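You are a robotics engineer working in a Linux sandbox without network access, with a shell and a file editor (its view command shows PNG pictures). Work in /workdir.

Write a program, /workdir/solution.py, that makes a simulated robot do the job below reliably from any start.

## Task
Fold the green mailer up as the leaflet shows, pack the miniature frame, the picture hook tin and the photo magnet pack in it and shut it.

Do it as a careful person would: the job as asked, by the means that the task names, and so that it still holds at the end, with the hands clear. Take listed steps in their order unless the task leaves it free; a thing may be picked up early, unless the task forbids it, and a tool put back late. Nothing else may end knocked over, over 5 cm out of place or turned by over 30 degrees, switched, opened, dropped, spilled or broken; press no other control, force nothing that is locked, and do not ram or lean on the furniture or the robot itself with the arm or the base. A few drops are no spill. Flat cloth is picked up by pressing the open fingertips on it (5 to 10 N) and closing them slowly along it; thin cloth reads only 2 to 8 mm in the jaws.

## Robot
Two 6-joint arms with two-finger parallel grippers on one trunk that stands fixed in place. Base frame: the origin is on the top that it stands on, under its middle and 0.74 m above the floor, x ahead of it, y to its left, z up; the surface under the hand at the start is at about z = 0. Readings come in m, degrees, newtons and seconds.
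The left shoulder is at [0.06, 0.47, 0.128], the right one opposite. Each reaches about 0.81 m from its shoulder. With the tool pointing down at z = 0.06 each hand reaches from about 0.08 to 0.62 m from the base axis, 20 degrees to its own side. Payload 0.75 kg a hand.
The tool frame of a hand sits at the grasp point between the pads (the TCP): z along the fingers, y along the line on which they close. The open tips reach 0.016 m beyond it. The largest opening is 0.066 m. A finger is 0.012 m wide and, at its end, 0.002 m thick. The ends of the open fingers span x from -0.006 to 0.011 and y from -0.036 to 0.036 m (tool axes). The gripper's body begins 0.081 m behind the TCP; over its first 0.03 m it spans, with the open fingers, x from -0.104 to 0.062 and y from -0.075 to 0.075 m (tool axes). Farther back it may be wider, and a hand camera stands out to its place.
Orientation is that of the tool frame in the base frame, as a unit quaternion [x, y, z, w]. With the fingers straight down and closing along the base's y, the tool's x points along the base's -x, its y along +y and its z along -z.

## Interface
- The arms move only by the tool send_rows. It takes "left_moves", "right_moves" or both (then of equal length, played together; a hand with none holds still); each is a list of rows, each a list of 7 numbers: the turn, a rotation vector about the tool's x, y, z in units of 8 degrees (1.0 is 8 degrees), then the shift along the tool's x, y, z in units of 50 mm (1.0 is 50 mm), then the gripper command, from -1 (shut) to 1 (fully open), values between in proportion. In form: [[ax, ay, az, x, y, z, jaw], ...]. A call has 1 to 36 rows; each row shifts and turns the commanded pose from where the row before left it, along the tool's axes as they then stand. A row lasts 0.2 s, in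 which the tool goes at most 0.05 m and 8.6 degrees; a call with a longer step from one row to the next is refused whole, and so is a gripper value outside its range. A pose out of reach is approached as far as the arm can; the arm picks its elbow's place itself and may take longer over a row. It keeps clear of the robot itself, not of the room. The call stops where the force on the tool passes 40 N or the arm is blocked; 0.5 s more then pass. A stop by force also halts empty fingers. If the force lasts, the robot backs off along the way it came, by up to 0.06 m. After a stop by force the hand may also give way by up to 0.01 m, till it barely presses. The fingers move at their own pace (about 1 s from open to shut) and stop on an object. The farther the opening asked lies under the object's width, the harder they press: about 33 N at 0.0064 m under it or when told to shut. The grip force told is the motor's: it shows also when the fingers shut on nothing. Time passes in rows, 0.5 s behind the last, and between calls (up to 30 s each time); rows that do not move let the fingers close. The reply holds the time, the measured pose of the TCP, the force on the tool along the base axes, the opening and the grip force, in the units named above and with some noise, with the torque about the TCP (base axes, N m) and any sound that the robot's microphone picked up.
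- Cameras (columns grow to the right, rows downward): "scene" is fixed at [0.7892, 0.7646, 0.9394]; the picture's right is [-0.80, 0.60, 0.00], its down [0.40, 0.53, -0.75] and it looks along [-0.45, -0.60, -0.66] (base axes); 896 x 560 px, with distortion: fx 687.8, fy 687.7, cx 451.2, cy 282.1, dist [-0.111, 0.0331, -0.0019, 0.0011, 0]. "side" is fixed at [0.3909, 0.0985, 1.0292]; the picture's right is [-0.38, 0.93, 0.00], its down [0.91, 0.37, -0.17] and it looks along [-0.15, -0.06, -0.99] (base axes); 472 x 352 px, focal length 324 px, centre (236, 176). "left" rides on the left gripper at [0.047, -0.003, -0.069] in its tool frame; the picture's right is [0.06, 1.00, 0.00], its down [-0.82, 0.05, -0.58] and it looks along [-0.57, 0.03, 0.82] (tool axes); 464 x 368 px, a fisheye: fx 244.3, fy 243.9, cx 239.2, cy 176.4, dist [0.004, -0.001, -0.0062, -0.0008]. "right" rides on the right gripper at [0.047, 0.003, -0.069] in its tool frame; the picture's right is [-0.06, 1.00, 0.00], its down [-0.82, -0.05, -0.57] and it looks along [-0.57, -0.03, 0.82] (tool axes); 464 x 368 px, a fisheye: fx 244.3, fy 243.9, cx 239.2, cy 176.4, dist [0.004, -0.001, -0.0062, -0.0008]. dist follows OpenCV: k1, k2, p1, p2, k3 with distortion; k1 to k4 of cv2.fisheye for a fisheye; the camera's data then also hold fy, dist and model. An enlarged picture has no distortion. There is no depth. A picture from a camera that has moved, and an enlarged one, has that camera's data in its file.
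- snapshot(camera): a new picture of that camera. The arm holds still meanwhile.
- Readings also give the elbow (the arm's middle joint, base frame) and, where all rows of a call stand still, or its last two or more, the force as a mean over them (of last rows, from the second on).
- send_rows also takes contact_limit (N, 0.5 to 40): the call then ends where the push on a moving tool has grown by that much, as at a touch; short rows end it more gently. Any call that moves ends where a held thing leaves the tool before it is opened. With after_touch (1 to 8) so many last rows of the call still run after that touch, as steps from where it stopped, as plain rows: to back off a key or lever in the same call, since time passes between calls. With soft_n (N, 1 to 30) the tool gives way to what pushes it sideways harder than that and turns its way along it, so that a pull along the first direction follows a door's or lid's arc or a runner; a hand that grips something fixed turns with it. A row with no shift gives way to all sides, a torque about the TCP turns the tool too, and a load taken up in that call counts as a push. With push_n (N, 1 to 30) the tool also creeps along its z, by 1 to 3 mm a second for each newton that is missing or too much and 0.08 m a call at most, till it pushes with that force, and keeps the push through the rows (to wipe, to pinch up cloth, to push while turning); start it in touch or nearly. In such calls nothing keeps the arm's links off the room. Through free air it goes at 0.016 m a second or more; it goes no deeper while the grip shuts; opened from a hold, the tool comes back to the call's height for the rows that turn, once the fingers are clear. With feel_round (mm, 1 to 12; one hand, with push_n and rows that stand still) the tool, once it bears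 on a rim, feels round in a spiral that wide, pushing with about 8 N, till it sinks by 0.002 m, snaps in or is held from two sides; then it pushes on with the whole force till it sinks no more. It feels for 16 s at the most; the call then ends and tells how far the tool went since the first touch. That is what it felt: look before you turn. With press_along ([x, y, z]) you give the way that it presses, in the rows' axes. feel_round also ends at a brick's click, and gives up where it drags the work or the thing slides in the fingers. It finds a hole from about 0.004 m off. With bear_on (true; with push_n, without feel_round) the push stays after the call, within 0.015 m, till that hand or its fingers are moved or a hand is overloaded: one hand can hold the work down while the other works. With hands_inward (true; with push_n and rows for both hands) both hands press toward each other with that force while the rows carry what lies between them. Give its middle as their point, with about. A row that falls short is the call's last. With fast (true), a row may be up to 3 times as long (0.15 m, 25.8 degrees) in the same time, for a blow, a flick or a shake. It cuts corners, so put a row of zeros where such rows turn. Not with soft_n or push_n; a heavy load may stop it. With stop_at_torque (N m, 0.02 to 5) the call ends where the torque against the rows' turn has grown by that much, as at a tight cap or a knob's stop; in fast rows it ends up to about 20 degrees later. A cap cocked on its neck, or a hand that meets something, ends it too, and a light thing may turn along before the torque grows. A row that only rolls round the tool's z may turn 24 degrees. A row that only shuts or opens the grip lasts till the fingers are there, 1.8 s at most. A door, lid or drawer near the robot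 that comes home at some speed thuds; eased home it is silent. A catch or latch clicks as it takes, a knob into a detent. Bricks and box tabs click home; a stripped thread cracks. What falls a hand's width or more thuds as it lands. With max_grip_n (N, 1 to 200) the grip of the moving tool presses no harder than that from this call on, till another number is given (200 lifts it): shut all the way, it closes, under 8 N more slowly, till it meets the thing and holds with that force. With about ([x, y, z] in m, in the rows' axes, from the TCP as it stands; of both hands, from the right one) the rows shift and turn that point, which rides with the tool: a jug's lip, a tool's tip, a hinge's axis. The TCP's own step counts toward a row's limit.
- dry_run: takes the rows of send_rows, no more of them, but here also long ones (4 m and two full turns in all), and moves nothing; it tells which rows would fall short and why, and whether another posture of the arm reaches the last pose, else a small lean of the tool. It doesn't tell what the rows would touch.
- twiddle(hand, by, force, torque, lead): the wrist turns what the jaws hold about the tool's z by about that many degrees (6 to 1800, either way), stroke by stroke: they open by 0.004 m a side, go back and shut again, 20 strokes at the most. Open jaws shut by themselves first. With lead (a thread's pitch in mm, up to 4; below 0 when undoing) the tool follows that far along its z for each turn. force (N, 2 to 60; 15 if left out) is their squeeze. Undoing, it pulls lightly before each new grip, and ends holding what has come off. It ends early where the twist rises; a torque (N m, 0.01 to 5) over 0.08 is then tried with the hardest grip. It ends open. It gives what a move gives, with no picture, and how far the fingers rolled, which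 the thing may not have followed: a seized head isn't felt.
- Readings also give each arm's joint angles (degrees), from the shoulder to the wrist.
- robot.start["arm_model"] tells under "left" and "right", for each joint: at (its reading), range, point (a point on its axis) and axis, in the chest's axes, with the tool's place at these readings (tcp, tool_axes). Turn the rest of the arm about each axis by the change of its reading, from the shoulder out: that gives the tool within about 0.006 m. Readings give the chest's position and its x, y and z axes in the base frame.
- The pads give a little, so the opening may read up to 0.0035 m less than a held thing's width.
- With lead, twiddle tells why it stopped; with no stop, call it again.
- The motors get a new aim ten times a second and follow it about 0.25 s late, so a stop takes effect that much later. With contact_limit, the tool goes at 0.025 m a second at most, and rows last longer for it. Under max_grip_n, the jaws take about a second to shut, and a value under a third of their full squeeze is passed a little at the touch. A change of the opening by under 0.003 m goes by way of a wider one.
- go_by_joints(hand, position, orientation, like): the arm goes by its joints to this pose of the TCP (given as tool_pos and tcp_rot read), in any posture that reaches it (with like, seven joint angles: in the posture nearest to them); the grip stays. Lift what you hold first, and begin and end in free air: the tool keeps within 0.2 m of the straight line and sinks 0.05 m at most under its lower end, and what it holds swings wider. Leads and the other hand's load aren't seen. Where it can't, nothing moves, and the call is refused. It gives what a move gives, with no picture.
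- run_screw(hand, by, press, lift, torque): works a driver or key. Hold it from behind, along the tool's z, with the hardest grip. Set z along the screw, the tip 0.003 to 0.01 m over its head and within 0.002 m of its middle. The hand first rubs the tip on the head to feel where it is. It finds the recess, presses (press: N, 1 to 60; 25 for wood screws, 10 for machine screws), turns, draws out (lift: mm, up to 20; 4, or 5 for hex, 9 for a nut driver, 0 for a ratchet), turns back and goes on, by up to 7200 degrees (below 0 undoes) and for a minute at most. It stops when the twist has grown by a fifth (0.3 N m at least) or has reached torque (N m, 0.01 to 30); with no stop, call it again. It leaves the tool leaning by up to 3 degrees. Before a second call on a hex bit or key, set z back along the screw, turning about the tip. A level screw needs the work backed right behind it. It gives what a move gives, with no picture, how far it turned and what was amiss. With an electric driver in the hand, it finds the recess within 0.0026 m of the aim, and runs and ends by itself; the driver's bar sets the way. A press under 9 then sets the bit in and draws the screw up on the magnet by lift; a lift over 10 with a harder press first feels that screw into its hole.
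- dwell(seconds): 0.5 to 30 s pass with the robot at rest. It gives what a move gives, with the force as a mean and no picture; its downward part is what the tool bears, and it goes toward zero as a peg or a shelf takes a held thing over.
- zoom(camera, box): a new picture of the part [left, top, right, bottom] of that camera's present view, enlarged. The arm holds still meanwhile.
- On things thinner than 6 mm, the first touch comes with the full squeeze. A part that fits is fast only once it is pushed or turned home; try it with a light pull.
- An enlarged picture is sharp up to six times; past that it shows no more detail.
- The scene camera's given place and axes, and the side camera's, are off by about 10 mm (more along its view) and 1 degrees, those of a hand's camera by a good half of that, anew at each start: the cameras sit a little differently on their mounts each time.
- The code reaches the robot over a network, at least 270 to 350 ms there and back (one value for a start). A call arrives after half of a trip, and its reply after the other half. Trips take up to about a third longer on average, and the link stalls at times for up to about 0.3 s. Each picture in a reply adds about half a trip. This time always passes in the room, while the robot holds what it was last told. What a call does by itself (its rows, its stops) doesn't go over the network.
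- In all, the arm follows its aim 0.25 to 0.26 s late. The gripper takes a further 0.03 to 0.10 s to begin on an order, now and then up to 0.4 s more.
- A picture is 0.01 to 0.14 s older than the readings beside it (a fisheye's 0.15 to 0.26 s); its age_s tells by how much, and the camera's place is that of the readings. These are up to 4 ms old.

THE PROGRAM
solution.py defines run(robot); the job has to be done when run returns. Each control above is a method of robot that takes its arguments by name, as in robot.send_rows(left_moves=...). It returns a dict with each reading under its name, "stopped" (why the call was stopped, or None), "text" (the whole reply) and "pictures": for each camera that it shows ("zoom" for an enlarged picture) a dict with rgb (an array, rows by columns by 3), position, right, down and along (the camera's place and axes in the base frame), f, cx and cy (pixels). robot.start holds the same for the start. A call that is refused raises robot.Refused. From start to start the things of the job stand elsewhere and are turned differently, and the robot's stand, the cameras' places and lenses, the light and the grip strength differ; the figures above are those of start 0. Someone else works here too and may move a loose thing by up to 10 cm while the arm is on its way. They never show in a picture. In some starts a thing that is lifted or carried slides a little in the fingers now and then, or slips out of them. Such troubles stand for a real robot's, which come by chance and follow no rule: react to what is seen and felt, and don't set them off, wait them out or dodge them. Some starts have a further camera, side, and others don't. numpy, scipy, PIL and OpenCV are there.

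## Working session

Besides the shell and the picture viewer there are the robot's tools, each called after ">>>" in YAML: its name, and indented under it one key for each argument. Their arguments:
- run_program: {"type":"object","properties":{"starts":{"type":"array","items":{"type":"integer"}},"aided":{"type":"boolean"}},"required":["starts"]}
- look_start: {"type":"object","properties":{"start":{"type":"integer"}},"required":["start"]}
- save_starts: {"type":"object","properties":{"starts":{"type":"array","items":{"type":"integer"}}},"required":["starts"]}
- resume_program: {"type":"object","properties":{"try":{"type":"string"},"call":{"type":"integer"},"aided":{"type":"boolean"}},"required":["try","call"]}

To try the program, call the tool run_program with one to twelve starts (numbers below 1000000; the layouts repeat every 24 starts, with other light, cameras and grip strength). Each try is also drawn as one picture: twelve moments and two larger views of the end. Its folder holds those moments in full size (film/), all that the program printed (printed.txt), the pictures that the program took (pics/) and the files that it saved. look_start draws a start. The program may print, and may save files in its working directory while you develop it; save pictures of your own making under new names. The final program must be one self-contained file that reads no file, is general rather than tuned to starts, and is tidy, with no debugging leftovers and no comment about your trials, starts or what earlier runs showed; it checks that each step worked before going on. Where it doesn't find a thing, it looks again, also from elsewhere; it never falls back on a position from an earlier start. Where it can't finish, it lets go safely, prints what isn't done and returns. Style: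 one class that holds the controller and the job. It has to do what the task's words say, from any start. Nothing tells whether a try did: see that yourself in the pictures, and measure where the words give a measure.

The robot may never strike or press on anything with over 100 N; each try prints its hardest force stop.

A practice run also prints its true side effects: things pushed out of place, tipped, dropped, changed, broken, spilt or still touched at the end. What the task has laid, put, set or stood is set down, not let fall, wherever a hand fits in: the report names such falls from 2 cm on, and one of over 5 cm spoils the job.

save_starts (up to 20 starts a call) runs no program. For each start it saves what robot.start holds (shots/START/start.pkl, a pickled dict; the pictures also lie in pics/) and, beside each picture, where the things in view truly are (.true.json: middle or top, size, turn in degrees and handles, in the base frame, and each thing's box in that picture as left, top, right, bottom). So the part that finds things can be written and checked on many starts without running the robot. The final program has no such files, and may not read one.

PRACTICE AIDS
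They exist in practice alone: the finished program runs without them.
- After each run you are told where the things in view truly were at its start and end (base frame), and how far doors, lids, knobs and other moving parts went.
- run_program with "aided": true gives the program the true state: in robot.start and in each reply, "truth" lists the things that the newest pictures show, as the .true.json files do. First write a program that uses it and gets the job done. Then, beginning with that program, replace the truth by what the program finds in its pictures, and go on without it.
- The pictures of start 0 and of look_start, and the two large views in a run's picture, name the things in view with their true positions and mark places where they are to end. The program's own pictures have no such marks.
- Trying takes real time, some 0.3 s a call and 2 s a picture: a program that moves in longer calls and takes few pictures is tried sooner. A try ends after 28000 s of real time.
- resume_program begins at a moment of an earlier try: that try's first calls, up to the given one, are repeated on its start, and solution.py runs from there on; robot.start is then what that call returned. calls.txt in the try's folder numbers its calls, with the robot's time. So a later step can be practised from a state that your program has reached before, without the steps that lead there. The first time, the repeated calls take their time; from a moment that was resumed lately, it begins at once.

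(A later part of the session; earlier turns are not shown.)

```bash
cd /workdir; grep -h "^CAL\|FAILED\|REJ" runs/069_*/log.txt; grep -v "^ cal" runs/069_start2/log.txt | cut -c1-190
```

```text
CAL err [ 1.2 -0.1  0.5] edge 392.0 L [-1.4 -0.4  0.9  2.6 -0.3 -3.4 -6.4  1.8 -1.4  0.5  0.4  0.2] R [ 0.5 -0.1 -0.3 -1.4  0.1  0.1 -0.   2.5  5.1  0.1 -0.4 -0. ]
FAILED RuntimeError('a flap stayed half way up') ['crease_back_ear:1006', 'prise:942']
CAL err [-2.3 -3.7 -0.3] edge 388.0 L [ 0.8 -0.1 -0.  -1.1 -1.   2.5 -3.9  0.1 10.2  0.1  0.7 -0.2] R [ 0.6 -0.5  0.7 -3.4  1.3 -1.2  3.6 -1.4 -8.6 -0.5  0.3 -0.1]
FAILED RuntimeError('the mailer was lost from sight') ['<lambda>:1409', 'fold_ears:1150', 'fold_ear:1140', 'look:564']
CAL err [ 4.9 -2.6 -0.2] edge 446.0 L [-0.1 -0.6  0.6  1.6 -3.  -0.2 -0.6 -1.5 -6.3 -0.8 -0.3  0. ] R [-0.8 -0.4  0.1 -0.   0.1 -0.2 -0.2 -0.2  3.6 -0.  -0.4 -0. ]
FAILED RuntimeError('the mailer was lost from sight') ['<lambda>:1409', 'fold_ears:1150', 'fold_ear:1140', 'look:564']
CAL err [-4.8  1.1  0.1] edge 436.0 L [ 0.3 -0.4  0.5 -1.6  1.   0.1 10.9  1.4 -6.5 -0.2  0.1 -0. ] R [ -1.5  -1.    1.1   3.5   1.   -2.8   9.3  -0.5 -10.7   0.4  -0.2  -0.2]
FAILED RuntimeError('a flap stayed half way up') ['crease_back_ear:1006', 'prise:942']
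 cal48 right (100, 29) REJECTED
CAL err [5.  1.2 0.5] edge 344.0 L [-1.5 -0.6  0.4  2.8 -0.1 -1.7  8.4  1.  -5.8  0.3 -0.4  0.1] R [-0.8 -0.3 -0.1  2.4 -1.5 -1.7  0.  -7.6  2.1  0.5 -0.  -0.1]
FAILED RuntimeError('the mailer was lost from sight') ['<lambda>:1409', 'fold_ears:1150', 'fold_ear:1140', 'look:564']
CAL err [-3.7  3.7 -0.3] edge 436.0 L [ 0.7 -0.4  0.6 -3.7  1.4 -2.  -2.3  6.7  1.1 -0.9  0.1  0.1] R [-0.6 -0.5 -0.1  2.8  0.7  1.   1.1 -3.1 -6.1 -0.3 -0.3  0.1]
FAILED RuntimeError('a flap stayed half way up') ['crease_back_ear:1006', 'prise:942']
== 0 finding the mailer
 m1 park:832 L[308,402,220] e[-2,2,0] F[6,-2,2] w66 | R[311,-399,217] e[1,1,-3] F[6,3,2] w66 box[241,-77,4]
 m4 survey:849 L[88,122,185] e[1,-1,-5] F[-5,9,-4] w66 
 m7 survey:849 L[19,158,100] e[2,7,-10] F[0,-7,-4] w66 
 m10 survey:849 L[24,202,83] e[-1,-1,3] F[1,-1,-6] w66 
 m13 survey:849 L[-15,73,79] e[2,-4,9] F[-1,7,1] w66 
 m16 survey:849 L[76,106,69] e[0,-3,-1] F[-6,10,-1] w66 
 m19 survey:849 L[98,217,89] e[2,-1,-1] F[9,-6,-4] w66 
 m22 survey:849 L[57,111,84] e[0,-1,4] F[-2,3,0] w66 
 m25 survey:849 L[107,118,84] e[0,0,-6] F[8,-6,-4] w66 
 m29 survey:849 L[5,120,69] e[-2,5,-1] F[0,-8,-3] w66 
 m32 rise:829 L[2,121,175] e[-3,0,5] F[1,-1,-5] w66 
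 m33 park:832 L[96,471,221] e[-1,-4,1] F[-2,0,-4] w66 
 m34 survey:849 R[50,-52,187] e[-4,-3,-3] F[-6,-7,-4] w66 
 m37 survey:849 R[9,-59,103] e[5,-4,-7] F[1,7,-4] w66 
 m40 survey:849 R[7,-104,82] e[-2,0,2] F[1,1,-5] w66 
 m43 survey:849 R[-10,30,77] e[2,3,7] F[-2,-6,1] w66 
 m46 survey:849 R[74,-12,72] e[-1,6,2] F[-7,-7,-1] w66 
 m49 survey:849 R[84,-127,89] e[6,1,-1] F[1,0,2] w66 
 m52 survey:849 R[50,-20,73] e[-4,-2,-7] F[-8,-6,2] w66 
 m55 survey:849 R[103,-30,86] e[1,2,-4] F[8,5,-3] w66 
 m59 survey:849 R[2,-19,69] e[-1,-4,-1] F[2,7,-2] w66 
 m62 rise:829 R[-1,-21,170] e[-3,-2,0] F[1,0,-6] w66 
 m63 park:832 R[44,-319,221] e[1,5,1] F[-4,-2,-5] w66 
CAL err [ 4.9 -2.6 -0.2] edge 446.0 L [-0.1 -0.6  0.6  1.6 -3.  -0.2 -0.6 -1.5 -6.3 -0.8 -0.3  0. ] R [-0.8 -0.4  0.1 -0.   0.1 -0.2 -0.2 -0.2  3.6 -0.  -0.4 -0. ]
MARK 1 64 t 145 cpu 7 real 19:43
== 1 creasing the front wall
L67 slide:867 slr 416/3 err [ 4.9 -2.7 -0.1] sd 0.3 slack [0.7, 0.8]  
 m68 slide:874 L[12,87,111] e[2,5,-9] F[-3,6,0] w0 | R[2,-112,117] e[2,-2,-3] F[-3,-5,-1] w0 
L71 slide:875 slr 521/8 err [ 4.9 -2.3 -0.1] sd 0.3 slack [1.2, 1.1]  
 m72 slide:876 L[12,83,18] e[2,1,2] F[0,0,3] w0 | R[-1,-112,18] e[-1,-2,2] F[0,1,5] w0 
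 m73 slide:877 L[11,86,5] e[1,4,1] F[-2,8,22] w0 | R[-1,-114,5] e[-1,-4,1] F[-5,-7,24] w0 
L76 slide:879 slr 273/13 err [ 4.8 -2.2 -0.1] sd 0.3 slack [1.0, 1.0]  
  STOP slide:889 stopped in row 3 (left hand): the force on the tool passed its limit at 40 N (the readings are from after the 
 m77 slide:889 L[14,78,6] e[0,0,0] F[3,-8,0] w0 | R[3,-118,6] e[0,0,0] F[-1,-5,4] w0 box[244,-81,5]
L80 slide:879 slr 261/14 err [ 5.4 -2.7 -0.3] sd 0.3 slack [1.0, 0.9]  
 m81 slide:889 L[48,31,6] e[-5,5,0] F[-7,12,16] w0 | R[31,-168,6] e[-5,3,0] F[2,5,7] w0 box[280,-126,5]
L84 slide:879 slr 287/16 err [ 4.5 -2.5 -1.1] sd 0.3 slack [1.5, 1.5]  box[280,-127,5]
 m85 slide:891 L[12,81,125] e[-4,2,-2] F[1,-1,-3] w0 | R[-1,-114,124] e[-2,5,-2] F[0,0,-4] w0 box[280,-126,5]
L88 slide:893 slr 566/8 err [ 4.6 -3.1 -1. ] sd 0.3 slack [2.4, 1.2]  
 m89 crease_front:988 L[-15,21,105] e[0,1,-5] F[-1,4,1] w0 | R[134,-44,111] e[-1,1,1] F[-10,-5,-3] w66 
 m90 press_down:822 L[-14,15,33] e[1,0,3] F[1,1,2] w0 
 m91 press_down:823 L[-14,15,13] e[1,0,-1] F[-1,3,2] w0 
 m92 press_down:824 L[-14,17,6] e[1,2,2] F[-2,7,15] w0 
 m93 prise:938 R[105,-44,36] e[0,1,1] F[1,1,3] w66 
L96 prise:940 slr 318/21 err [ 4.7 -2.6 -0.9] sd 0.3 slack [1.5, 1.2]  
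 m97 push_in:926 R[99,-47,12] e[0,-2,-3] F[1,1,2] w66 
 m98 push_in:927 R[99,-48,8] e[0,-3,2] F[-3,-2,13] w65 
 m99 push_in:929 R[95,-45,9] e[0,0,1] F[15,2,9] w66 
 m100 prise:944 R[93,-50,10] e[-2,-5,-14] F[4,4,-5] w66 box[279,-126,4]
 m101 push_in:926 R[100,-49,19] e[-1,-4,-3] F[-7,-5,0] w66 
 m102 push_in:927 R[101,-48,15] e[1,-3,1] F[-3,-3,13] w65 
 m103 push_in:929 R[96,-45,16] e[0,0,1] F[10,0,6] w66 
 m104 prise:946 R[58,-49,57] e[2,-4,-11] F[13,7,-3] w66 F=46 box[272,-129,0]
L107 prise:950 slr 373/4 err [ 4.5 -2.5 -0.7] sd 0.3 slack [1.1, 0.6] F:46(46) 
 m108 crease_front:992 R[100,-44,66] e[1,1,-1] F[1,1,-5] w50 
 m109 rise:829 R[100,-45,109] e[0,0,-1] F[2,1,-5] w50 
 m110 rise:829 L[-9,16,110] e[-1,0,0] F[1,-2,-4] w0 box[272,-128,0]
L113 crease_front:997 slr 397/15 err [ 4.4 -2.4 -0.6] sd 0.3 slack [0.8, 0.6] F:44(45) 
MARK 2 113 t 198 cpu 10 real 19:45
== 2 creasing an ear
L116 slide:867 slr 396/16 err [ 4.4 -2.4 -0.6] sd 0.3 slack [1.2, 0.7]  
 m117 slide:874 L[12,81,121] e[2,-1,1] F[2,-5,-3] w0 | R[-1,-112,120] e[-1,-2,0] F[6,4,1] w0 
L120 slide:875 slr 508/5 err [ 4.6 -3.  -0.7] sd 0.3 slack [1.2, 0.8]  
 m121 slide:876 L[10,84,14] e[0,2,-2] F[0,0,3] w0 | R[0,-112,18] e[0,-2,2] F[1,0,4] w0 
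 m122 slide:877 L[10,85,6] e[0,3,2] F[-3,6,18] w0 | R[-1,-113,5] e[-1,-3,1] F[-4,-6,28] w0 
L125 slide:879 slr 256/24 err [ 4.3 -2.7 -0.7] sd 0.3 slack [1.4, 1.0]  
  STOP slide:889 stopped in row 3 (right hand): the force on the tool passed its limit at 40 N (the readings are from after the
 m126 slide:889 L[18,82,6] e[0,0,0] F[7,-10,2] w0 | R[15,-111,6] e[0,0,0] F[6,4,1] w0 F=44 box[282,-128,2]
L129 slide:879 slr 279/30 err [ 4.3 -3.  -0.1] sd 0.3 slack [1.5, 0.9]  
 m130 slide:889 L[17,78,6] e[-10,1,0] F[-8,12,15] w0 | R[12,-114,5] e[-13,3,-1] F[-14,-6,21] w0 box[290,-130,4]
L133 slide:879 slr 280/27 err [ 4.3 -3.  -0.4] sd 0.3 slack [1.5, 1.1]  
 m134 slide:889 L[20,78,6] e[-12,2,0] F[-9,12,16] w0 | R[13,-115,6] e[-12,3,0] F[-14,-4,21] w0 box[299,-132,5]
L137 slide:879 slr 281/30 err [ 4.  -3.4 -1.1] sd 0.3 slack [1.5, 1.2]  box[300,-132,6]
 m138 slide:891 L[4,81,121] e[-8,1,-5] F[2,-3,-3] w0 | R[-8,-110,123] e[-9,2,-3] F[1,1,-4] w0 
L141 slide:893 slr 554/11 err [ 4.5 -3.1 -1. ] sd 0.3 slack [1.7, 1.1]  
 m142 crease_back_ear:1004 L[-60,159,131] e[0,-1,1] F[3,-10,0] w66 | R[-84,-20,132] e[1,0,2] F[-5,-5,-2] w0 
 m143 press_down:822 R[-94,-21,49] e[1,-1,-1] F[1,0,4] w0 
 m144 press_down:823 R[-94,-20,14] e[1,0,0] F[2,0,3] w0 
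 m145 press_down:824 R[-93,-22,6] e[2,-2,2] F[-1,0,24] w0 
 m146 prise:938 L[-97,122,35] e[0,1,0] F[0,0,3] w66 
L149 prise:940 slr 417/4 err [ 4.3 -3.2 -1. ] sd 0.3 slack [1.4, 0.8]  
 m150 push_in:926 L[-94,118,13] e[3,3,-2] F[-1,6,2] w66 
 m151 push_in:927 L[-94,117,7] e[3,2,1] F[1,-1,14] w66 
 m152 push_in:929 L[-95,111,8] e[2,0,0] F[0,15,7] w66 
 m153 prise:944 L[-96,116,10] e[1,4,-13] F[0,3,-2] w66 
 m154 push_in:926 L[-96,119,20] e[1,2,-1] F[0,0,2] w66 
 m155 push_in:927 L[-96,120,14] e[1,3,1] F[-1,3,17] w66 
 m156 push_in:929 L[-95,113,15] e[2,0,0] F[-1,11,6] w66 
 m157 prise:946 L[-91,96,34] e[6,15,-19] F[0,13,1] w66 be+=31 box[304,-139,6]
L160 prise:950 slr 437/11 err [ 4.8 -2.5 -0.9] sd 0.3 slack [8.5, 0.8] be+:46(48) be+=48
 m161 crease_back_ear:1008 L[-94,122,54] e[3,1,-2] F[3,-9,-2] w60 be+=39
 m162 rise:829 L[-94,122,108] e[3,1,-2] F[0,-2,-5] w60 
 m163 rise:829 R[-97,-12,108] e[1,2,-2] F[1,0,-5] w0 
L166 crease_back_ear:1013 slr 521/4 err [ 4.8 -3.6 -0.9] sd 0.3 slack [0.6, 1.3] be+:39(39) 
MARK 3 166 t 252 cpu 13 real 19:48
== 3 the back wall
 m167 raise_back:1040 L[-63,297,221] e[-3,-3,1] F[4,-6,0] w30 | R[10,-200,112] e[0,0,2] F[8,1,1] w0 
 m169 press_down:822 R[8,-190,51] e[-2,0,1] F[1,0,4] w0 
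 m170 press_down:823 R[10,-190,14] e[0,0,0] F[1,0,4] w0 
 m171 press_down:824 R[9,-192,6] e[-1,-2,2] F[-4,-2,27] w0 
L174 raise_back:1043 slr 475/7 err [ 4.7 -4.  -1. ] sd 0.3 slack [1.1, 2.1]  
 m175 raise_back:1053 L[-89,140,43] e[5,1,-1] F[-2,6,3] w36 
L178 raise_back:1054 slr 467/11 err [ 4.6 -3.6 -0.9] sd 0.3 slack [1.4, 1.9]  
 m179 raise_back:1055 L[-105,100,11] e[0,0,-3] F[-2,7,2] w16 
 m180 raise_back:1056 L[-104,100,11] e[0,0,-3] F[-3,8,4] w2 be+=51
 m181 raise_back:1059 L[-28,105,39] e[6,0,1] F[2,-4,-1] w2 be+=-20 box[306,-137,5]
L184 raise_back:1060 slr 364/26 err [ 4.1 -2.6 -0.5] sd 0.4 slack [1.6, 1.6] B:130(-0) lid:-1(0) be+:-18(-20) 
 m185 raise_back:1069 R[-32,7,55] e[-2,-3,-5] F[-4,-5,0] w0 B=130 box[306,-136,5]
 m186 raise_back:1073 L[-23,101,32] e[4,2,0] F[-5,15,11] w2 | R[-2,9,38] e[1,-1,5] F[-8,-5,22] w1 be-=-17 B=147 be+=-35 box[312,-134,9]
 m187 raise_back:1074 L[-22,98,26] e[1,0,-2] F[-2,5,4] w18 | R[-1,9,35] e[2,-1,3] F[-4,-1,20] w1 be-=-30 B=150
 m189 creep:1031 R[-1,8,29] e[0,-2,1] F[1,1,20] w0 be-=-52 B=155 be+=-52
 m191 creep:1031 R[-1,8,28] e[-1,-2,2] F[-3,-3,25] w1 be-=-57 be+=-54
 m193 creep:1031 R[0,8,28] e[-1,-2,3] F[-4,-4,25] w1 be-=-59 B=156
 m201 raise_back:1077 L[-24,102,28] e[3,2,-3] F[3,-7,1] w2 | R[-4,8,33] e[-1,-2,0] F[0,2,4] w0 be-=-46 B=150 be+=-37 box[313,-133,9]
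 m202 raise_back:1079 L[-33,104,38] e[6,4,-2] F[3,-5,-1] w2 | R[-60,-217,110] e[0,3,0] F[1,2,-4] w0 be-=-37 B=129 be+=-30 box[306,-134,3]
 m203 raise_back:1082 L[-57,103,45] e[5,2,-2] F[2,-1,4] w2 B=97 be+=-29 box[299,-138,2]
 m204 raise_back:1083 L[-83,163,70] e[4,3,-6] F[1,-7,-6] w30 be+=-25
 m205 raise_back:1085 L[-61,291,188] e[-1,1,-2] F[1,-1,-5] w0 | R[61,-195,132] e[1,5,2] F[-8,-1,-2] w0 
L209 raise_back:1088 slr 470/22 err [ 4.5 -3.7 -0.3] sd 0.4 slack [0.9, 2.1] B:96(96) lid:-0(0) be+:-24(-25) be-:-36(-37) 
MARK 4 209 t 341 cpu 15 real 19:50
== 4 the front wall
L212 slide:867 slr 472/17 err [ 4.4 -3.7 -0.3] sd 0.4 slack [1.0, 2.1]  
 m213 slide:874 L[-22,121,118] e[-2,-1,-2] F[-4,7,0] w0 | R[-17,-119,121] e[3,3,1] F[7,2,-1] w0 
L216 slide:875 slr 401/17 err [ 4.2 -2.9 -0.4] sd 0.4 slack [0.9, 1.7]  
 m217 slide:876 L[-18,123,17] e[2,1,1] F[0,0,3] w0 | R[-20,-123,19] e[0,-1,3] F[1,1,3] w0 
 m218 slide:877 L[-19,126,6] e[1,4,2] F[-3,6,17] w0 | R[-21,-127,5] e[-1,-5,1] F[-4,-3,29] w0 
L221 slide:879 slr 307/51 err [ 4.  -3.3 -0.3] sd 0.4 slack [1.5, 1.3]  
 m222 slide:889 L[-35,154,6] e[7,6,0] F[5,-6,7] w0 | R[-40,-106,6] e[11,-10,0] F[8,-7,14] w0 box[282,-119,1]
L225 slide:879 slr 326/48 err [ 4.8 -3.3 -0.5] sd 0.3 slack [0.8, 1.0] B:91(96) 
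 m226 slide:889 L[-30,141,6] e[7,7,0] F[7,-5,5] w0 | R[-32,-120,6] e[12,-10,0] F[10,-3,15] w0 box[274,-114,1]
L229 slide:879 slr 331/57 err [ 5.  -2.9 -1. ] sd 0.3 slack [0.7, 0.9] B:90(96) box[273,-114,1]
 m230 slide:891 L[-20,135,125] e[3,0,0] F[0,-2,-5] w0 | R[-20,-126,124] e[2,0,-1] F[1,0,-5] w0 box[272,-113,0]
L233 slide:893 slr 484/29 err [ 4.4 -3.3 -0.2] sd 0.3 slack [0.6, 1.9] B:90(96) 
 m234 raise_front:1094 R[127,-59,119] e[-3,1,-1] F[-8,-8,-3] w60 F=43 B=90
 m235 raise_front:1095 R[129,22,99] e[-1,2,-1] F[-9,-9,-4] w60 
 m236 press_down:822 L[-30,122,41] e[-2,2,1] F[1,0,3] w0 
 m237 press_down:823 L[-29,119,14] e[-1,-1,0] F[0,-1,3] w0 
 m238 press_down:824 L[-30,121,6] e[-2,1,2] F[-3,4,18] w0 
L241 raise_front:1097 slr 339/48 err [ 4.4 -1.9 -0.1] sd 0.4 slack [1.5, 0.8]  box[272,-114,0]
 m242 raise_front:1106 R[13,27,61] e[2,-3,0] F[10,8,0] w40 F=118 box[269,-115,-1]
 m243 raise_front:1107 R[-1,28,45] e[7,-2,2] F[7,8,10] w34 fe-=-7 F=141 fe+=-8
 m245 creep:1031 R[-3,27,42] e[8,-3,3] F[4,6,19] w34 fe-=-13 F=144 fe+=-13 box[268,-115,-1]
 m247 creep:1031 R[-4,27,38] e[8,-3,3] F[3,6,29] w32 fe-=-25 F=148 fe+=-25
 m249 creep:1031 R[-6,27,35] e[7,-3,0] F[-1,4,27] w32 fe-=-42 F=153 fe+=-42 box[269,-115,-1]
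 m251 raise_front:1109 R[66,28,90] e[1,-2,-1] F[9,11,1] w50 fe-=-35 F=94 fe+=-35
 m252 rise:829 R[65,27,118] e[0,-3,-2] F[1,1,-5] w50 
 m253 rise:829 L[-27,118,128] e[0,-1,-2] F[1,-2,-5] w0 box[268,-113,-1]
L256 raise_front:1114 slr 421/24 err [ 4.9 -2.2 -0.6] sd 0.3 slack [1.0, 1.0] F:94(94) fe+:-27(-35) fe-:-33(-35) 
MARK 5 256 t 403 cpu 19 real 19:52
== 5 the left ears
 m257 fold_ears:1146 R[10,-59,140] e[0,1,0] F[7,6,2] w0 
 m258 press_down:822 R[5,-26,59] e[0,-1,-1] F[1,0,4] w0 
 m259 press_down:823 R[5,-25,16] e[0,0,2] F[1,1,3] w0 F=92
  STOP press_down:824 stopped in row 3 (right hand): the force on the tool passed its limit at 40 N (the readings are from after the
 m260 press_down:824 R[11,-28,8] e[0,0,0] F[1,3,1] w0 F=85
L264 fold_ear:1122 slr 374/67 err [ 5.3 -3.3 -0.6] sd 0.4 slack [0.5, 0.5]  
 m265 fold_ear:1130 L[14,154,35] e[0,4,3] F[-4,4,2] w66 box[268,-114,-1]
 m266 fold_ear:1131 L[-19,124,29] e[1,-1,-1] F[5,-5,-5] w40 
 m267 fold_ear:1132 L[55,161,33] e[1,-1,-1] F[-4,4,1] w66 
 m268 fold_ear:1133 L[1,72,37] e[6,9,-7] F[-5,18,0] w66 o-=2 F=82 B=92 fe+=136 w+=5 box[267,-116,0] tilt1
 m269 fold_ear:1136 L[45,63,40] e[-4,0,-4] F[-6,8,1] w3 F=80 B=100 fe+=135 w+=24 box[278,-120,-4]
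 m270 fold_ear:1138 L[-20,181,59] e[-1,1,-1] F[5,-6,-6] w66 F=82 B=80 fe+=75 w+=7
L273 fold_ear:1140 slr 327/31 err [ 4.3 -3.2 -0.6] sd 0.4 slack [1.7, 0.5] fe+:74(75) w+:0(7) 
L276 fold_ear:1122 slr 328/34 err [ 4.2 -3.1 -0.6] sd 0.4 slack [1.4, 0.5] w+:0(7) 
 m277 fold_ear:1130 L[-14,150,33] e[1,0,1] F[-4,3,3] w66 
 m278 fold_ear:1131 L[18,125,30] e[0,0,0] F[-6,4,3] w40 box[277,-120,-4]
 m279 fold_ear:1132 L[-55,162,31] e[0,0,-3] F[5,-4,-8] w66 
 m280 fold_ear:1133 L[-6,59,46] e[-9,-4,2] F[-4,7,4] w66 F=80 B=96 fe+=116 be+=5 box[289,-128,-8]
 m281 fold_ear:1136 L[-49,65,46] e[1,2,2] F[3,-3,-6] w5 B=88 fe+=75 be+=1 box[285,-125,-6]
 m282 fold_ear:1138 L[19,180,62] e[0,0,2] F[5,-4,-6] w66 fe-=-36 o-=0 B=97 be+=5 box[288,-122,-9]
L285 fold_ear:1140 slr 251/134 err [ 5.3 -3.1 -0.2] sd 0.4 slack [1.4, 0.5] B:91(97) lid:-5(0) fe+:81(75) be+:29(5) w+:0(7) fe-:-29(-36) 
FAILED RuntimeError('the mailer was lost from sight') ['<lambda>:1409', 'fold_ears:1150', 'fold_ear:1140', 'look:564']
```

```bash
cd /workdir && for s in 4 7 10; do echo "== $s"; grep -A12 "prise:938" runs/069_start$s/log.txt | cut -c1-150; done; for s in 16 5; do echo == $s; grep "prise:94[46]\|prise:950\|raise_back:1088\|raise_front:1114" runs/069_start$s/log.txt | cut -c1-150; sed -n '/== 5/,$p' runs/069_start$s/log.txt | cut -c1-170; done
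```

```text
== 4
 m93 prise:938 R[105,-42,35] e[0,3,-1] F[0,1,3] w66 
L96 prise:940 slr 396/10 err [-4.1 -0.6 -0.7] sd 0.3 slack [1.9, 0.6]  
 m97 push_in:926 R[99,-48,13] e[0,-3,-1] F[4,2,2] w66 
 m98 push_in:927 R[99,-49,8] e[1,-4,2] F[-2,-3,14] w65 
 m99 push_in:929 R[94,-45,9] e[-1,0,1] F[14,4,6] w66 
 m100 prise:944 R[92,-50,11] e[-2,-5,-13] F[2,1,-5] w66 box[289,-137,2]
 m101 push_in:926 R[99,-48,22] e[-2,-3,0] F[-5,-3,3] w66 
 m102 push_in:927 R[100,-48,15] e[0,-3,2] F[2,2,10] w65 
 m103 push_in:929 R[95,-44,16] e[-2,1,1] F[13,4,4] w66 
 m104 prise:946 R[55,-48,61] e[0,-3,-8] F[14,7,-2] w66 F=50 box[284,-138,-2]
L107 prise:950 slr 425/6 err [-5.3 -0.6  0.2] sd 0.3 slack [2.1, 0.6] F:50(51) 
 m108 crease_front:992 R[98,-46,69] e[-1,-1,2] F[1,0,-4] w50 F=44 box[284,-139,-2]
 m109 rise:829 R[97,-45,113] e[-2,0,3] F[0,0,-5] w50 
--
 m142 prise:938 L[-98,122,38] e[-1,1,3] F[1,-2,3] w66 
L145 prise:940 slr 454/16 err [-5.2 -0.5  0.1] sd 0.3 slack [1.0, 1.5]  
 m146 push_in:926 L[-95,117,12] e[2,2,-2] F[0,2,3] w66 
 m147 push_in:927 L[-95,117,8] e[2,2,2] F[-1,7,12] w66 
 m148 push_in:929 L[-95,112,8] e[2,1,0] F[-1,18,7] w66 
 m149 prise:944 L[-95,115,11] e[2,4,-13] F[-1,5,-2] w66 
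 m150 push_in:926 L[-92,116,17] e[5,-1,-4] F[1,-4,2] w66 
 m151 push_in:927 L[-93,117,15] e[4,0,1] F[-1,2,17] w66 
 m152 push_in:929 L[-92,114,15] e[5,1,0] F[-1,18,11] w66 
 m153 prise:946 L[-89,106,23] e[8,26,-30] F[-4,36,0] w66 be+=9 box[307,-139,4]
L156 prise:950 slr 444/12 err [-5.2  0.1  0.2] sd 0.3 slack [0.9, 1.8] be+:9(10) box[307,-140,4]
 m157 prise:953 L[-95,117,39] e[2,-2,-2] F[-3,10,0] w66 be+=14
L160 prise:940 slr 434/14 err [-5.2  0.1  0.2] sd 0.3 slack [1.0, 1.5] be+:14(14) 
== 7
 m93 prise:938 R[102,-44,37] e[-3,1,2] F[2,1,2] w66 
L96 prise:940 slr 376/8 err [-3.2  3.7 -0.1] sd 0.4 slack [0.8, 0.9]  
 m97 push_in:926 R[99,-45,15] e[1,0,0] F[1,1,4] w66 
 m98 push_in:927 R[99,-46,9] e[0,-1,4] F[-3,-1,16] w65 
 m99 push_in:929 R[97,-44,10] e[2,1,0] F[16,2,7] w66 box[286,-139,4]
 m100 prise:944 R[95,-49,12] e[0,-4,-13] F[9,6,-5] w66 F=2 box[285,-140,3]
 m101 push_in:926 R[101,-47,19] e[1,-2,-2] F[-4,-3,3] w66 
 m102 push_in:927 R[103,-47,16] e[2,-2,1] F[-1,-1,11] w65 
 m103 push_in:929 R[99,-44,17] e[3,1,0] F[14,2,6] w66 
 m104 prise:946 R[64,-50,60] e[8,-5,-10] F[11,3,-3] w66 F=44 box[278,-143,-1]
L107 prise:950 slr 404/11 err [-2.8  3.1 -0.2] sd 0.4 slack [1.2, 2.5] F:46(46) F=46
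 m108 crease_front:992 R[104,-44,68] e[4,1,-1] F[0,0,-6] w50 F=43 box[277,-144,-2]
 m109 rise:829 R[102,-45,112] e[2,0,2] F[0,0,-6] w50 
--
 m146 prise:938 L[-97,123,36] e[0,2,0] F[-1,-1,3] w66 
L149 prise:940 slr 369/15 err [-3.3  3.1 -0. ] sd 0.4 slack [0.4, 0.6]  
 m150 push_in:926 L[-92,117,11] e[5,2,-3] F[-2,8,1] w66 
 m151 push_in:927 L[-92,117,7] e[5,1,1] F[2,-3,13] w66 
 m152 push_in:929 L[-94,111,7] e[3,0,1] F[-2,18,3] w66 
 m153 prise:944 L[-95,117,8] e[2,6,-15] F[0,1,-4] w66 
 m154 push_in:926 L[-93,118,19] e[4,2,-2] F[1,-4,3] w66 
 m155 push_in:927 L[-93,119,14] e[4,2,1] F[1,3,14] w66 
 m156 push_in:929 L[-93,113,14] e[4,0,0] F[-1,15,6] w66 
 m157 prise:946 L[-88,102,28] e[9,22,-24] F[-4,34,3] w66 be+=14 box[314,-147,5]
L160 prise:950 slr 389/17 err [-3.8  3.9 -0.1] sd 0.4 slack [0.7, 0.9] be+:15(16) box[314,-148,5]
 m161 prise:953 L[-94,118,42] e[3,-1,2] F[-1,9,0] w66 be+=13
L164 prise:940 slr 380/16 err [-3.7  3.5 -0.1] sd 0.4 slack [0.5, 0.9] be+:13(13) 
== 10
 m113 prise:938 L[-98,118,38] e[-1,-3,2] F[0,-1,3] w66 
L116 prise:940 slr 369/17 err [ 1.  -1.  -0.1] sd 0.5 slack [1.0, 0.7]  
 m117 push_in:926 L[-94,120,10] e[3,4,-4] F[-1,6,1] w66 
 m118 push_in:927 L[-93,117,8] e[4,2,3] F[0,0,18] w66 
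 m119 push_in:929 L[-95,111,9] e[2,0,1] F[-1,15,10] w66 box[307,-131,1]
 m120 prise:944 L[-95,116,12] e[2,5,-13] F[-1,5,-3] w66 
 m121 push_in:926 L[-95,118,18] e[2,1,-3] F[1,-2,3] w66 
 m122 push_in:927 L[-96,119,15] e[1,2,1] F[-1,2,16] w66 
 m123 push_in:929 L[-95,113,16] e[2,0,1] F[-2,15,9] w66 
 m124 prise:946 L[-89,104,29] e[8,24,-25] F[-7,37,3] w66 be+=14 box[311,-139,1]
L127 prise:950 slr 363/17 err [ 0.7 -1.3 -0.4] sd 0.5 slack [0.9, 0.7] be+:15(15) 
 m128 prise:953 L[-94,119,40] e[3,0,0] F[-3,9,0] w66 
L131 prise:940 slr 371/16 err [ 0.7 -1.7 -0.4] sd 0.5 slack [1.0, 0.6] be+:16(16) 
== 16
 m120 prise:944 L[-97,116,11] e[0,5,-11] F[-1,4,-2] w66 
 m124 prise:946 L[-93,87,40] e[4,7,-12] F[0,4,-1] w66 be+=44 box[310,-136,4]
L127 prise:950 slr 451/12 err [-2.9 -3.9 -0.8] sd 0.4 slack [2.7, 0.9] be+:48(48) be+=48
L175 raise_back:1088 slr 657/26 err [-3.2 -4.9 -0.3] sd 0.4 slack [1.1, 0.7] B:95(95) lid:0(0) be+:-21(-22) be-:-34(-35) 
L222 raise_front:1114 slr 482/19 err [-3.9 -4.7 -1.2] sd 0.4 slack [0.5, 0.5] F:93(93) fe+:-30(-33) fe-:-32(-33) 
== 5 the left ears
 m223 fold_ears:1146 R[9,-59,140] e[-1,1,0] F[7,6,0] w0 
 m224 press_down:822 R[7,-28,59] e[2,-3,-1] F[2,1,3] w0 
 m225 press_down:823 R[7,-25,15] e[2,0,1] F[1,2,4] w0 
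 m226 press_down:824 R[13,-26,10] e[8,-1,6] F[3,0,21] w0 F=86
L230 fold_ear:1122 slr 374/54 err [-3.6 -4.1 -1. ] sd 0.4 slack [1.3, 1.0]  
 m231 fold_ear:1130 L[14,154,35] e[0,4,3] F[-4,5,2] w66 box[276,-116,0]
 m232 fold_ear:1131 L[-20,125,29] e[-1,0,-1] F[5,-7,-5] w39 
 m233 fold_ear:1132 L[56,163,34] e[2,1,0] F[-5,4,2] w66 
 m234 fold_ear:1133 L[-2,69,36] e[3,6,-8] F[-5,16,1] w66 o-=2 w+=7 B=95 box[273,-118,2] tilt2
 m235 fold_ear:1136 L[40,61,37] e[-10,-2,-7] F[-9,10,0] w5 w+=29 F=80 B=102 lid=-2 box[275,-119,1]
 m236 fold_ear:1138 L[-22,179,59] e[-3,-1,-1] F[5,-6,-6] w66 o-=0 w+=12 fe+=-31 B=81 box[277,-120,0]
L239 fold_ear:1140 slr 374/47 err [-4.  -4.6 -1.3] sd 0.4 slack [1.3, 1.4] fe+:13(-31) w+:-0(12) 
L242 fold_ear:1122 slr 372/48 err [-4.  -4.6 -1.3] sd 0.4 slack [1.4, 1.2] fe+:13(-31) w+:-0(12) 
 m243 fold_ear:1130 L[-21,148,32] e[-5,-2,0] F[-4,5,3] w66 
 m244 fold_ear:1131 L[19,126,30] e[2,1,0] F[5,-4,-5] w40 box[276,-120,0]
 m245 fold_ear:1132 L[-53,164,30] e[4,2,-4] F[4,-5,-7] w66 
 m246 fold_ear:1133 L[-7,59,48] e[-9,-4,4] F[-4,5,4] w66 be+=5 B=97 box[286,-127,-5]
 m247 fold_ear:1136 L[-48,65,46] e[2,2,2] F[4,-5,-7] w4 be+=1 B=87 lid=0 box[283,-125,-3]
 m248 fold_ear:1138 L[20,181,62] e[1,1,2] F[5,-5,-6] w66 fe-=-35 be+=5 B=96 box[286,-122,-7]
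L251 fold_ear:1140 slr 207/145 err [-3.2 -3.9 -1.1] sd 0.5 slack [1.9, 0.4] B:79(96) fe+:13(-31) be+:29(5) w+:-0(12) 
FAILED RuntimeError('the mailer was lost from sight') ['<lambda>:1409', 'fold_ears:1150', 'fold_ear:1140', 'look:564']
== 5
 m119 prise:944 L[-96,115,10] e[1,4,-12] F[-1,6,-2] w66 
  STOP prise:946 stopped in row 4 (right hand): the force on the tool passed its limit at 40 N (the readings are from after the
 m123 prise:946 L[-91,104,25] e[0,0,0] F[-1,3,-2] w66 box[301,-150,5]
L126 prise:950 slr 376/7 err [ 4.9  1.6 -0.2] sd 0.4 slack [1.4, 1.2] be+:0(0) 
 m134 prise:944 L[-99,118,7] e[-2,7,-15] F[0,2,-3] w66 
  STOP prise:946 stopped in row 4 (right hand): the force on the tool passed its limit at 40 N (the readings are from after the
 m138 prise:946 L[-96,110,19] e[0,0,0] F[1,-5,1] w66 box[303,-153,5]
L141 prise:950 slr 428/12 err [ 4.8  1.5 -0. ] sd 0.4 slack [1.5, 1.1] be+:0(0) 
 m149 prise:944 L[-98,117,9] e[-1,6,-14] F[0,4,-2] w66 
  STOP prise:946 stopped in row 4 (right hand): the force on the tool passed its limit at 40 N (the readings are from after the
 m153 prise:946 L[-93,108,21] e[0,0,0] F[1,-5,1] w66 box[306,-159,5]
L156 prise:950 slr 431/19 err [4.5 1.1 0.2] sd 0.4 slack [1.9, 1.2] be+:-0(0) 
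 m164 prise:944 L[-99,116,11] e[-2,5,-11] F[-1,8,-1] w66 be+=2
 m168 prise:946 L[-94,96,35] e[3,16,-16] F[-2,17,3] w66 F=42 be+=32 box[307,-164,5]
L171 prise:950 slr 461/14 err [5.1 2.1 0.5] sd 0.4 slack [7.5, 1.6] be+:48(49) be+=49 box[307,-163,5]
L219 raise_back:1088 slr 554/16 err [5.1 1.  0. ] sd 0.4 slack [1.2, 1.3] B:96(96) lid:-1(0) be+:-23(-23) be-:-34(-34) 
L262 raise_front:1114 slr 603/36 err [ 5.2  1.1 -0.1] sd 0.4 slack [1.0, 0.8] F:94(94) fe+:-33(-37) fe-:-35(-37) 
== 5 the left ears
 m263 fold_ears:1146 R[10,-58,140] e[0,2,0] F[7,6,1] w0 
 m264 press_down:822 R[6,-26,60] e[1,-1,0] F[2,0,4] w0 
 m265 press_down:823 R[5,-26,13] e[0,-1,-1] F[1,1,3] w0 F=92
 m266 press_down:824 R[14,-27,10] e[9,-2,6] F[2,-1,26] w0 F=86
L270 fold_ear:1122 slr 529/65 err [5.4 1.8 0.1] sd 0.4 slack [1.3, 1.2]  
 m271 fold_ear:1130 L[13,154,33] e[-1,4,1] F[-3,5,3] w66 box[274,-124,-1]
 m272 fold_ear:1131 L[-19,125,31] e[0,0,1] F[5,-7,-4] w40 
 m273 fold_ear:1132 L[54,163,36] e[0,1,2] F[-5,4,2] w66 
 m274 fold_ear:1133 L[0,71,34] e[5,8,-10] F[-6,18,0] w66 B=95 w+=7 box[272,-126,1] tilt1
  STOP fold_ear:1136 stopped in row 6 (right hand): the force on the tool passed its limit at 40 N (the readings are from after the
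 m275 fold_ear:1136 L[18,61,36] e[0,0,0] F[3,-5,-1] w16 F=83 w+=19 box[272,-126,0]
 m276 fold_ear:1138 L[-19,180,57] e[0,0,-3] F[4,-6,-4] w66 B=87 w+=16 box[272,-127,0]
L279 fold_ear:1140 slr 399/80 err [5.8 1.7 0.6] sd 0.4 slack [1.0, 1.1] fe+:90(-37) w+:0(16) box[271,-127,0]
L282 fold_ear:1122 slr 403/86 err [5.8 1.7 0.6] sd 0.4 slack [1.2, 1.1] fe+:90(-37) w+:0(16) 
 m283 fold_ear:1130 L[-13,152,30] e[1,2,-2] F[-4,5,3] w66 
 m284 fold_ear:1131 L[16,125,29] e[-3,0,-1] F[3,-6,-6] w40 
 m285 fold_ear:1132 L[-55,164,31] e[-1,2,-3] F[4,-5,-5] w66 
 m286 fold_ear:1133 L[2,61,46] e[-2,-2,2] F[-3,7,4] w66 B=80 be+=143 box[278,-132,-2]
 m287 fold_ear:1136 L[-38,65,46] e[11,2,2] F[7,-7,-7] w3 be+=155 box[277,-132,-2]
 m288 fold_ear:1138 L[21,178,62] e[2,-2,2] F[5,-6,-6] w66 be+=83
L291 fold_ear:1140 slr 375/108 err [5.2 1.6 0.1] sd 0.4 slack [0.6, 1.0] fe+:90(-37) be+:85(83) w+:0(16) 
FAILED RuntimeError('the mailer was lost from sight') ['<lambda>:1409', 'fold_ears:1150', 'fold_ear:1140', 'look:564']
```

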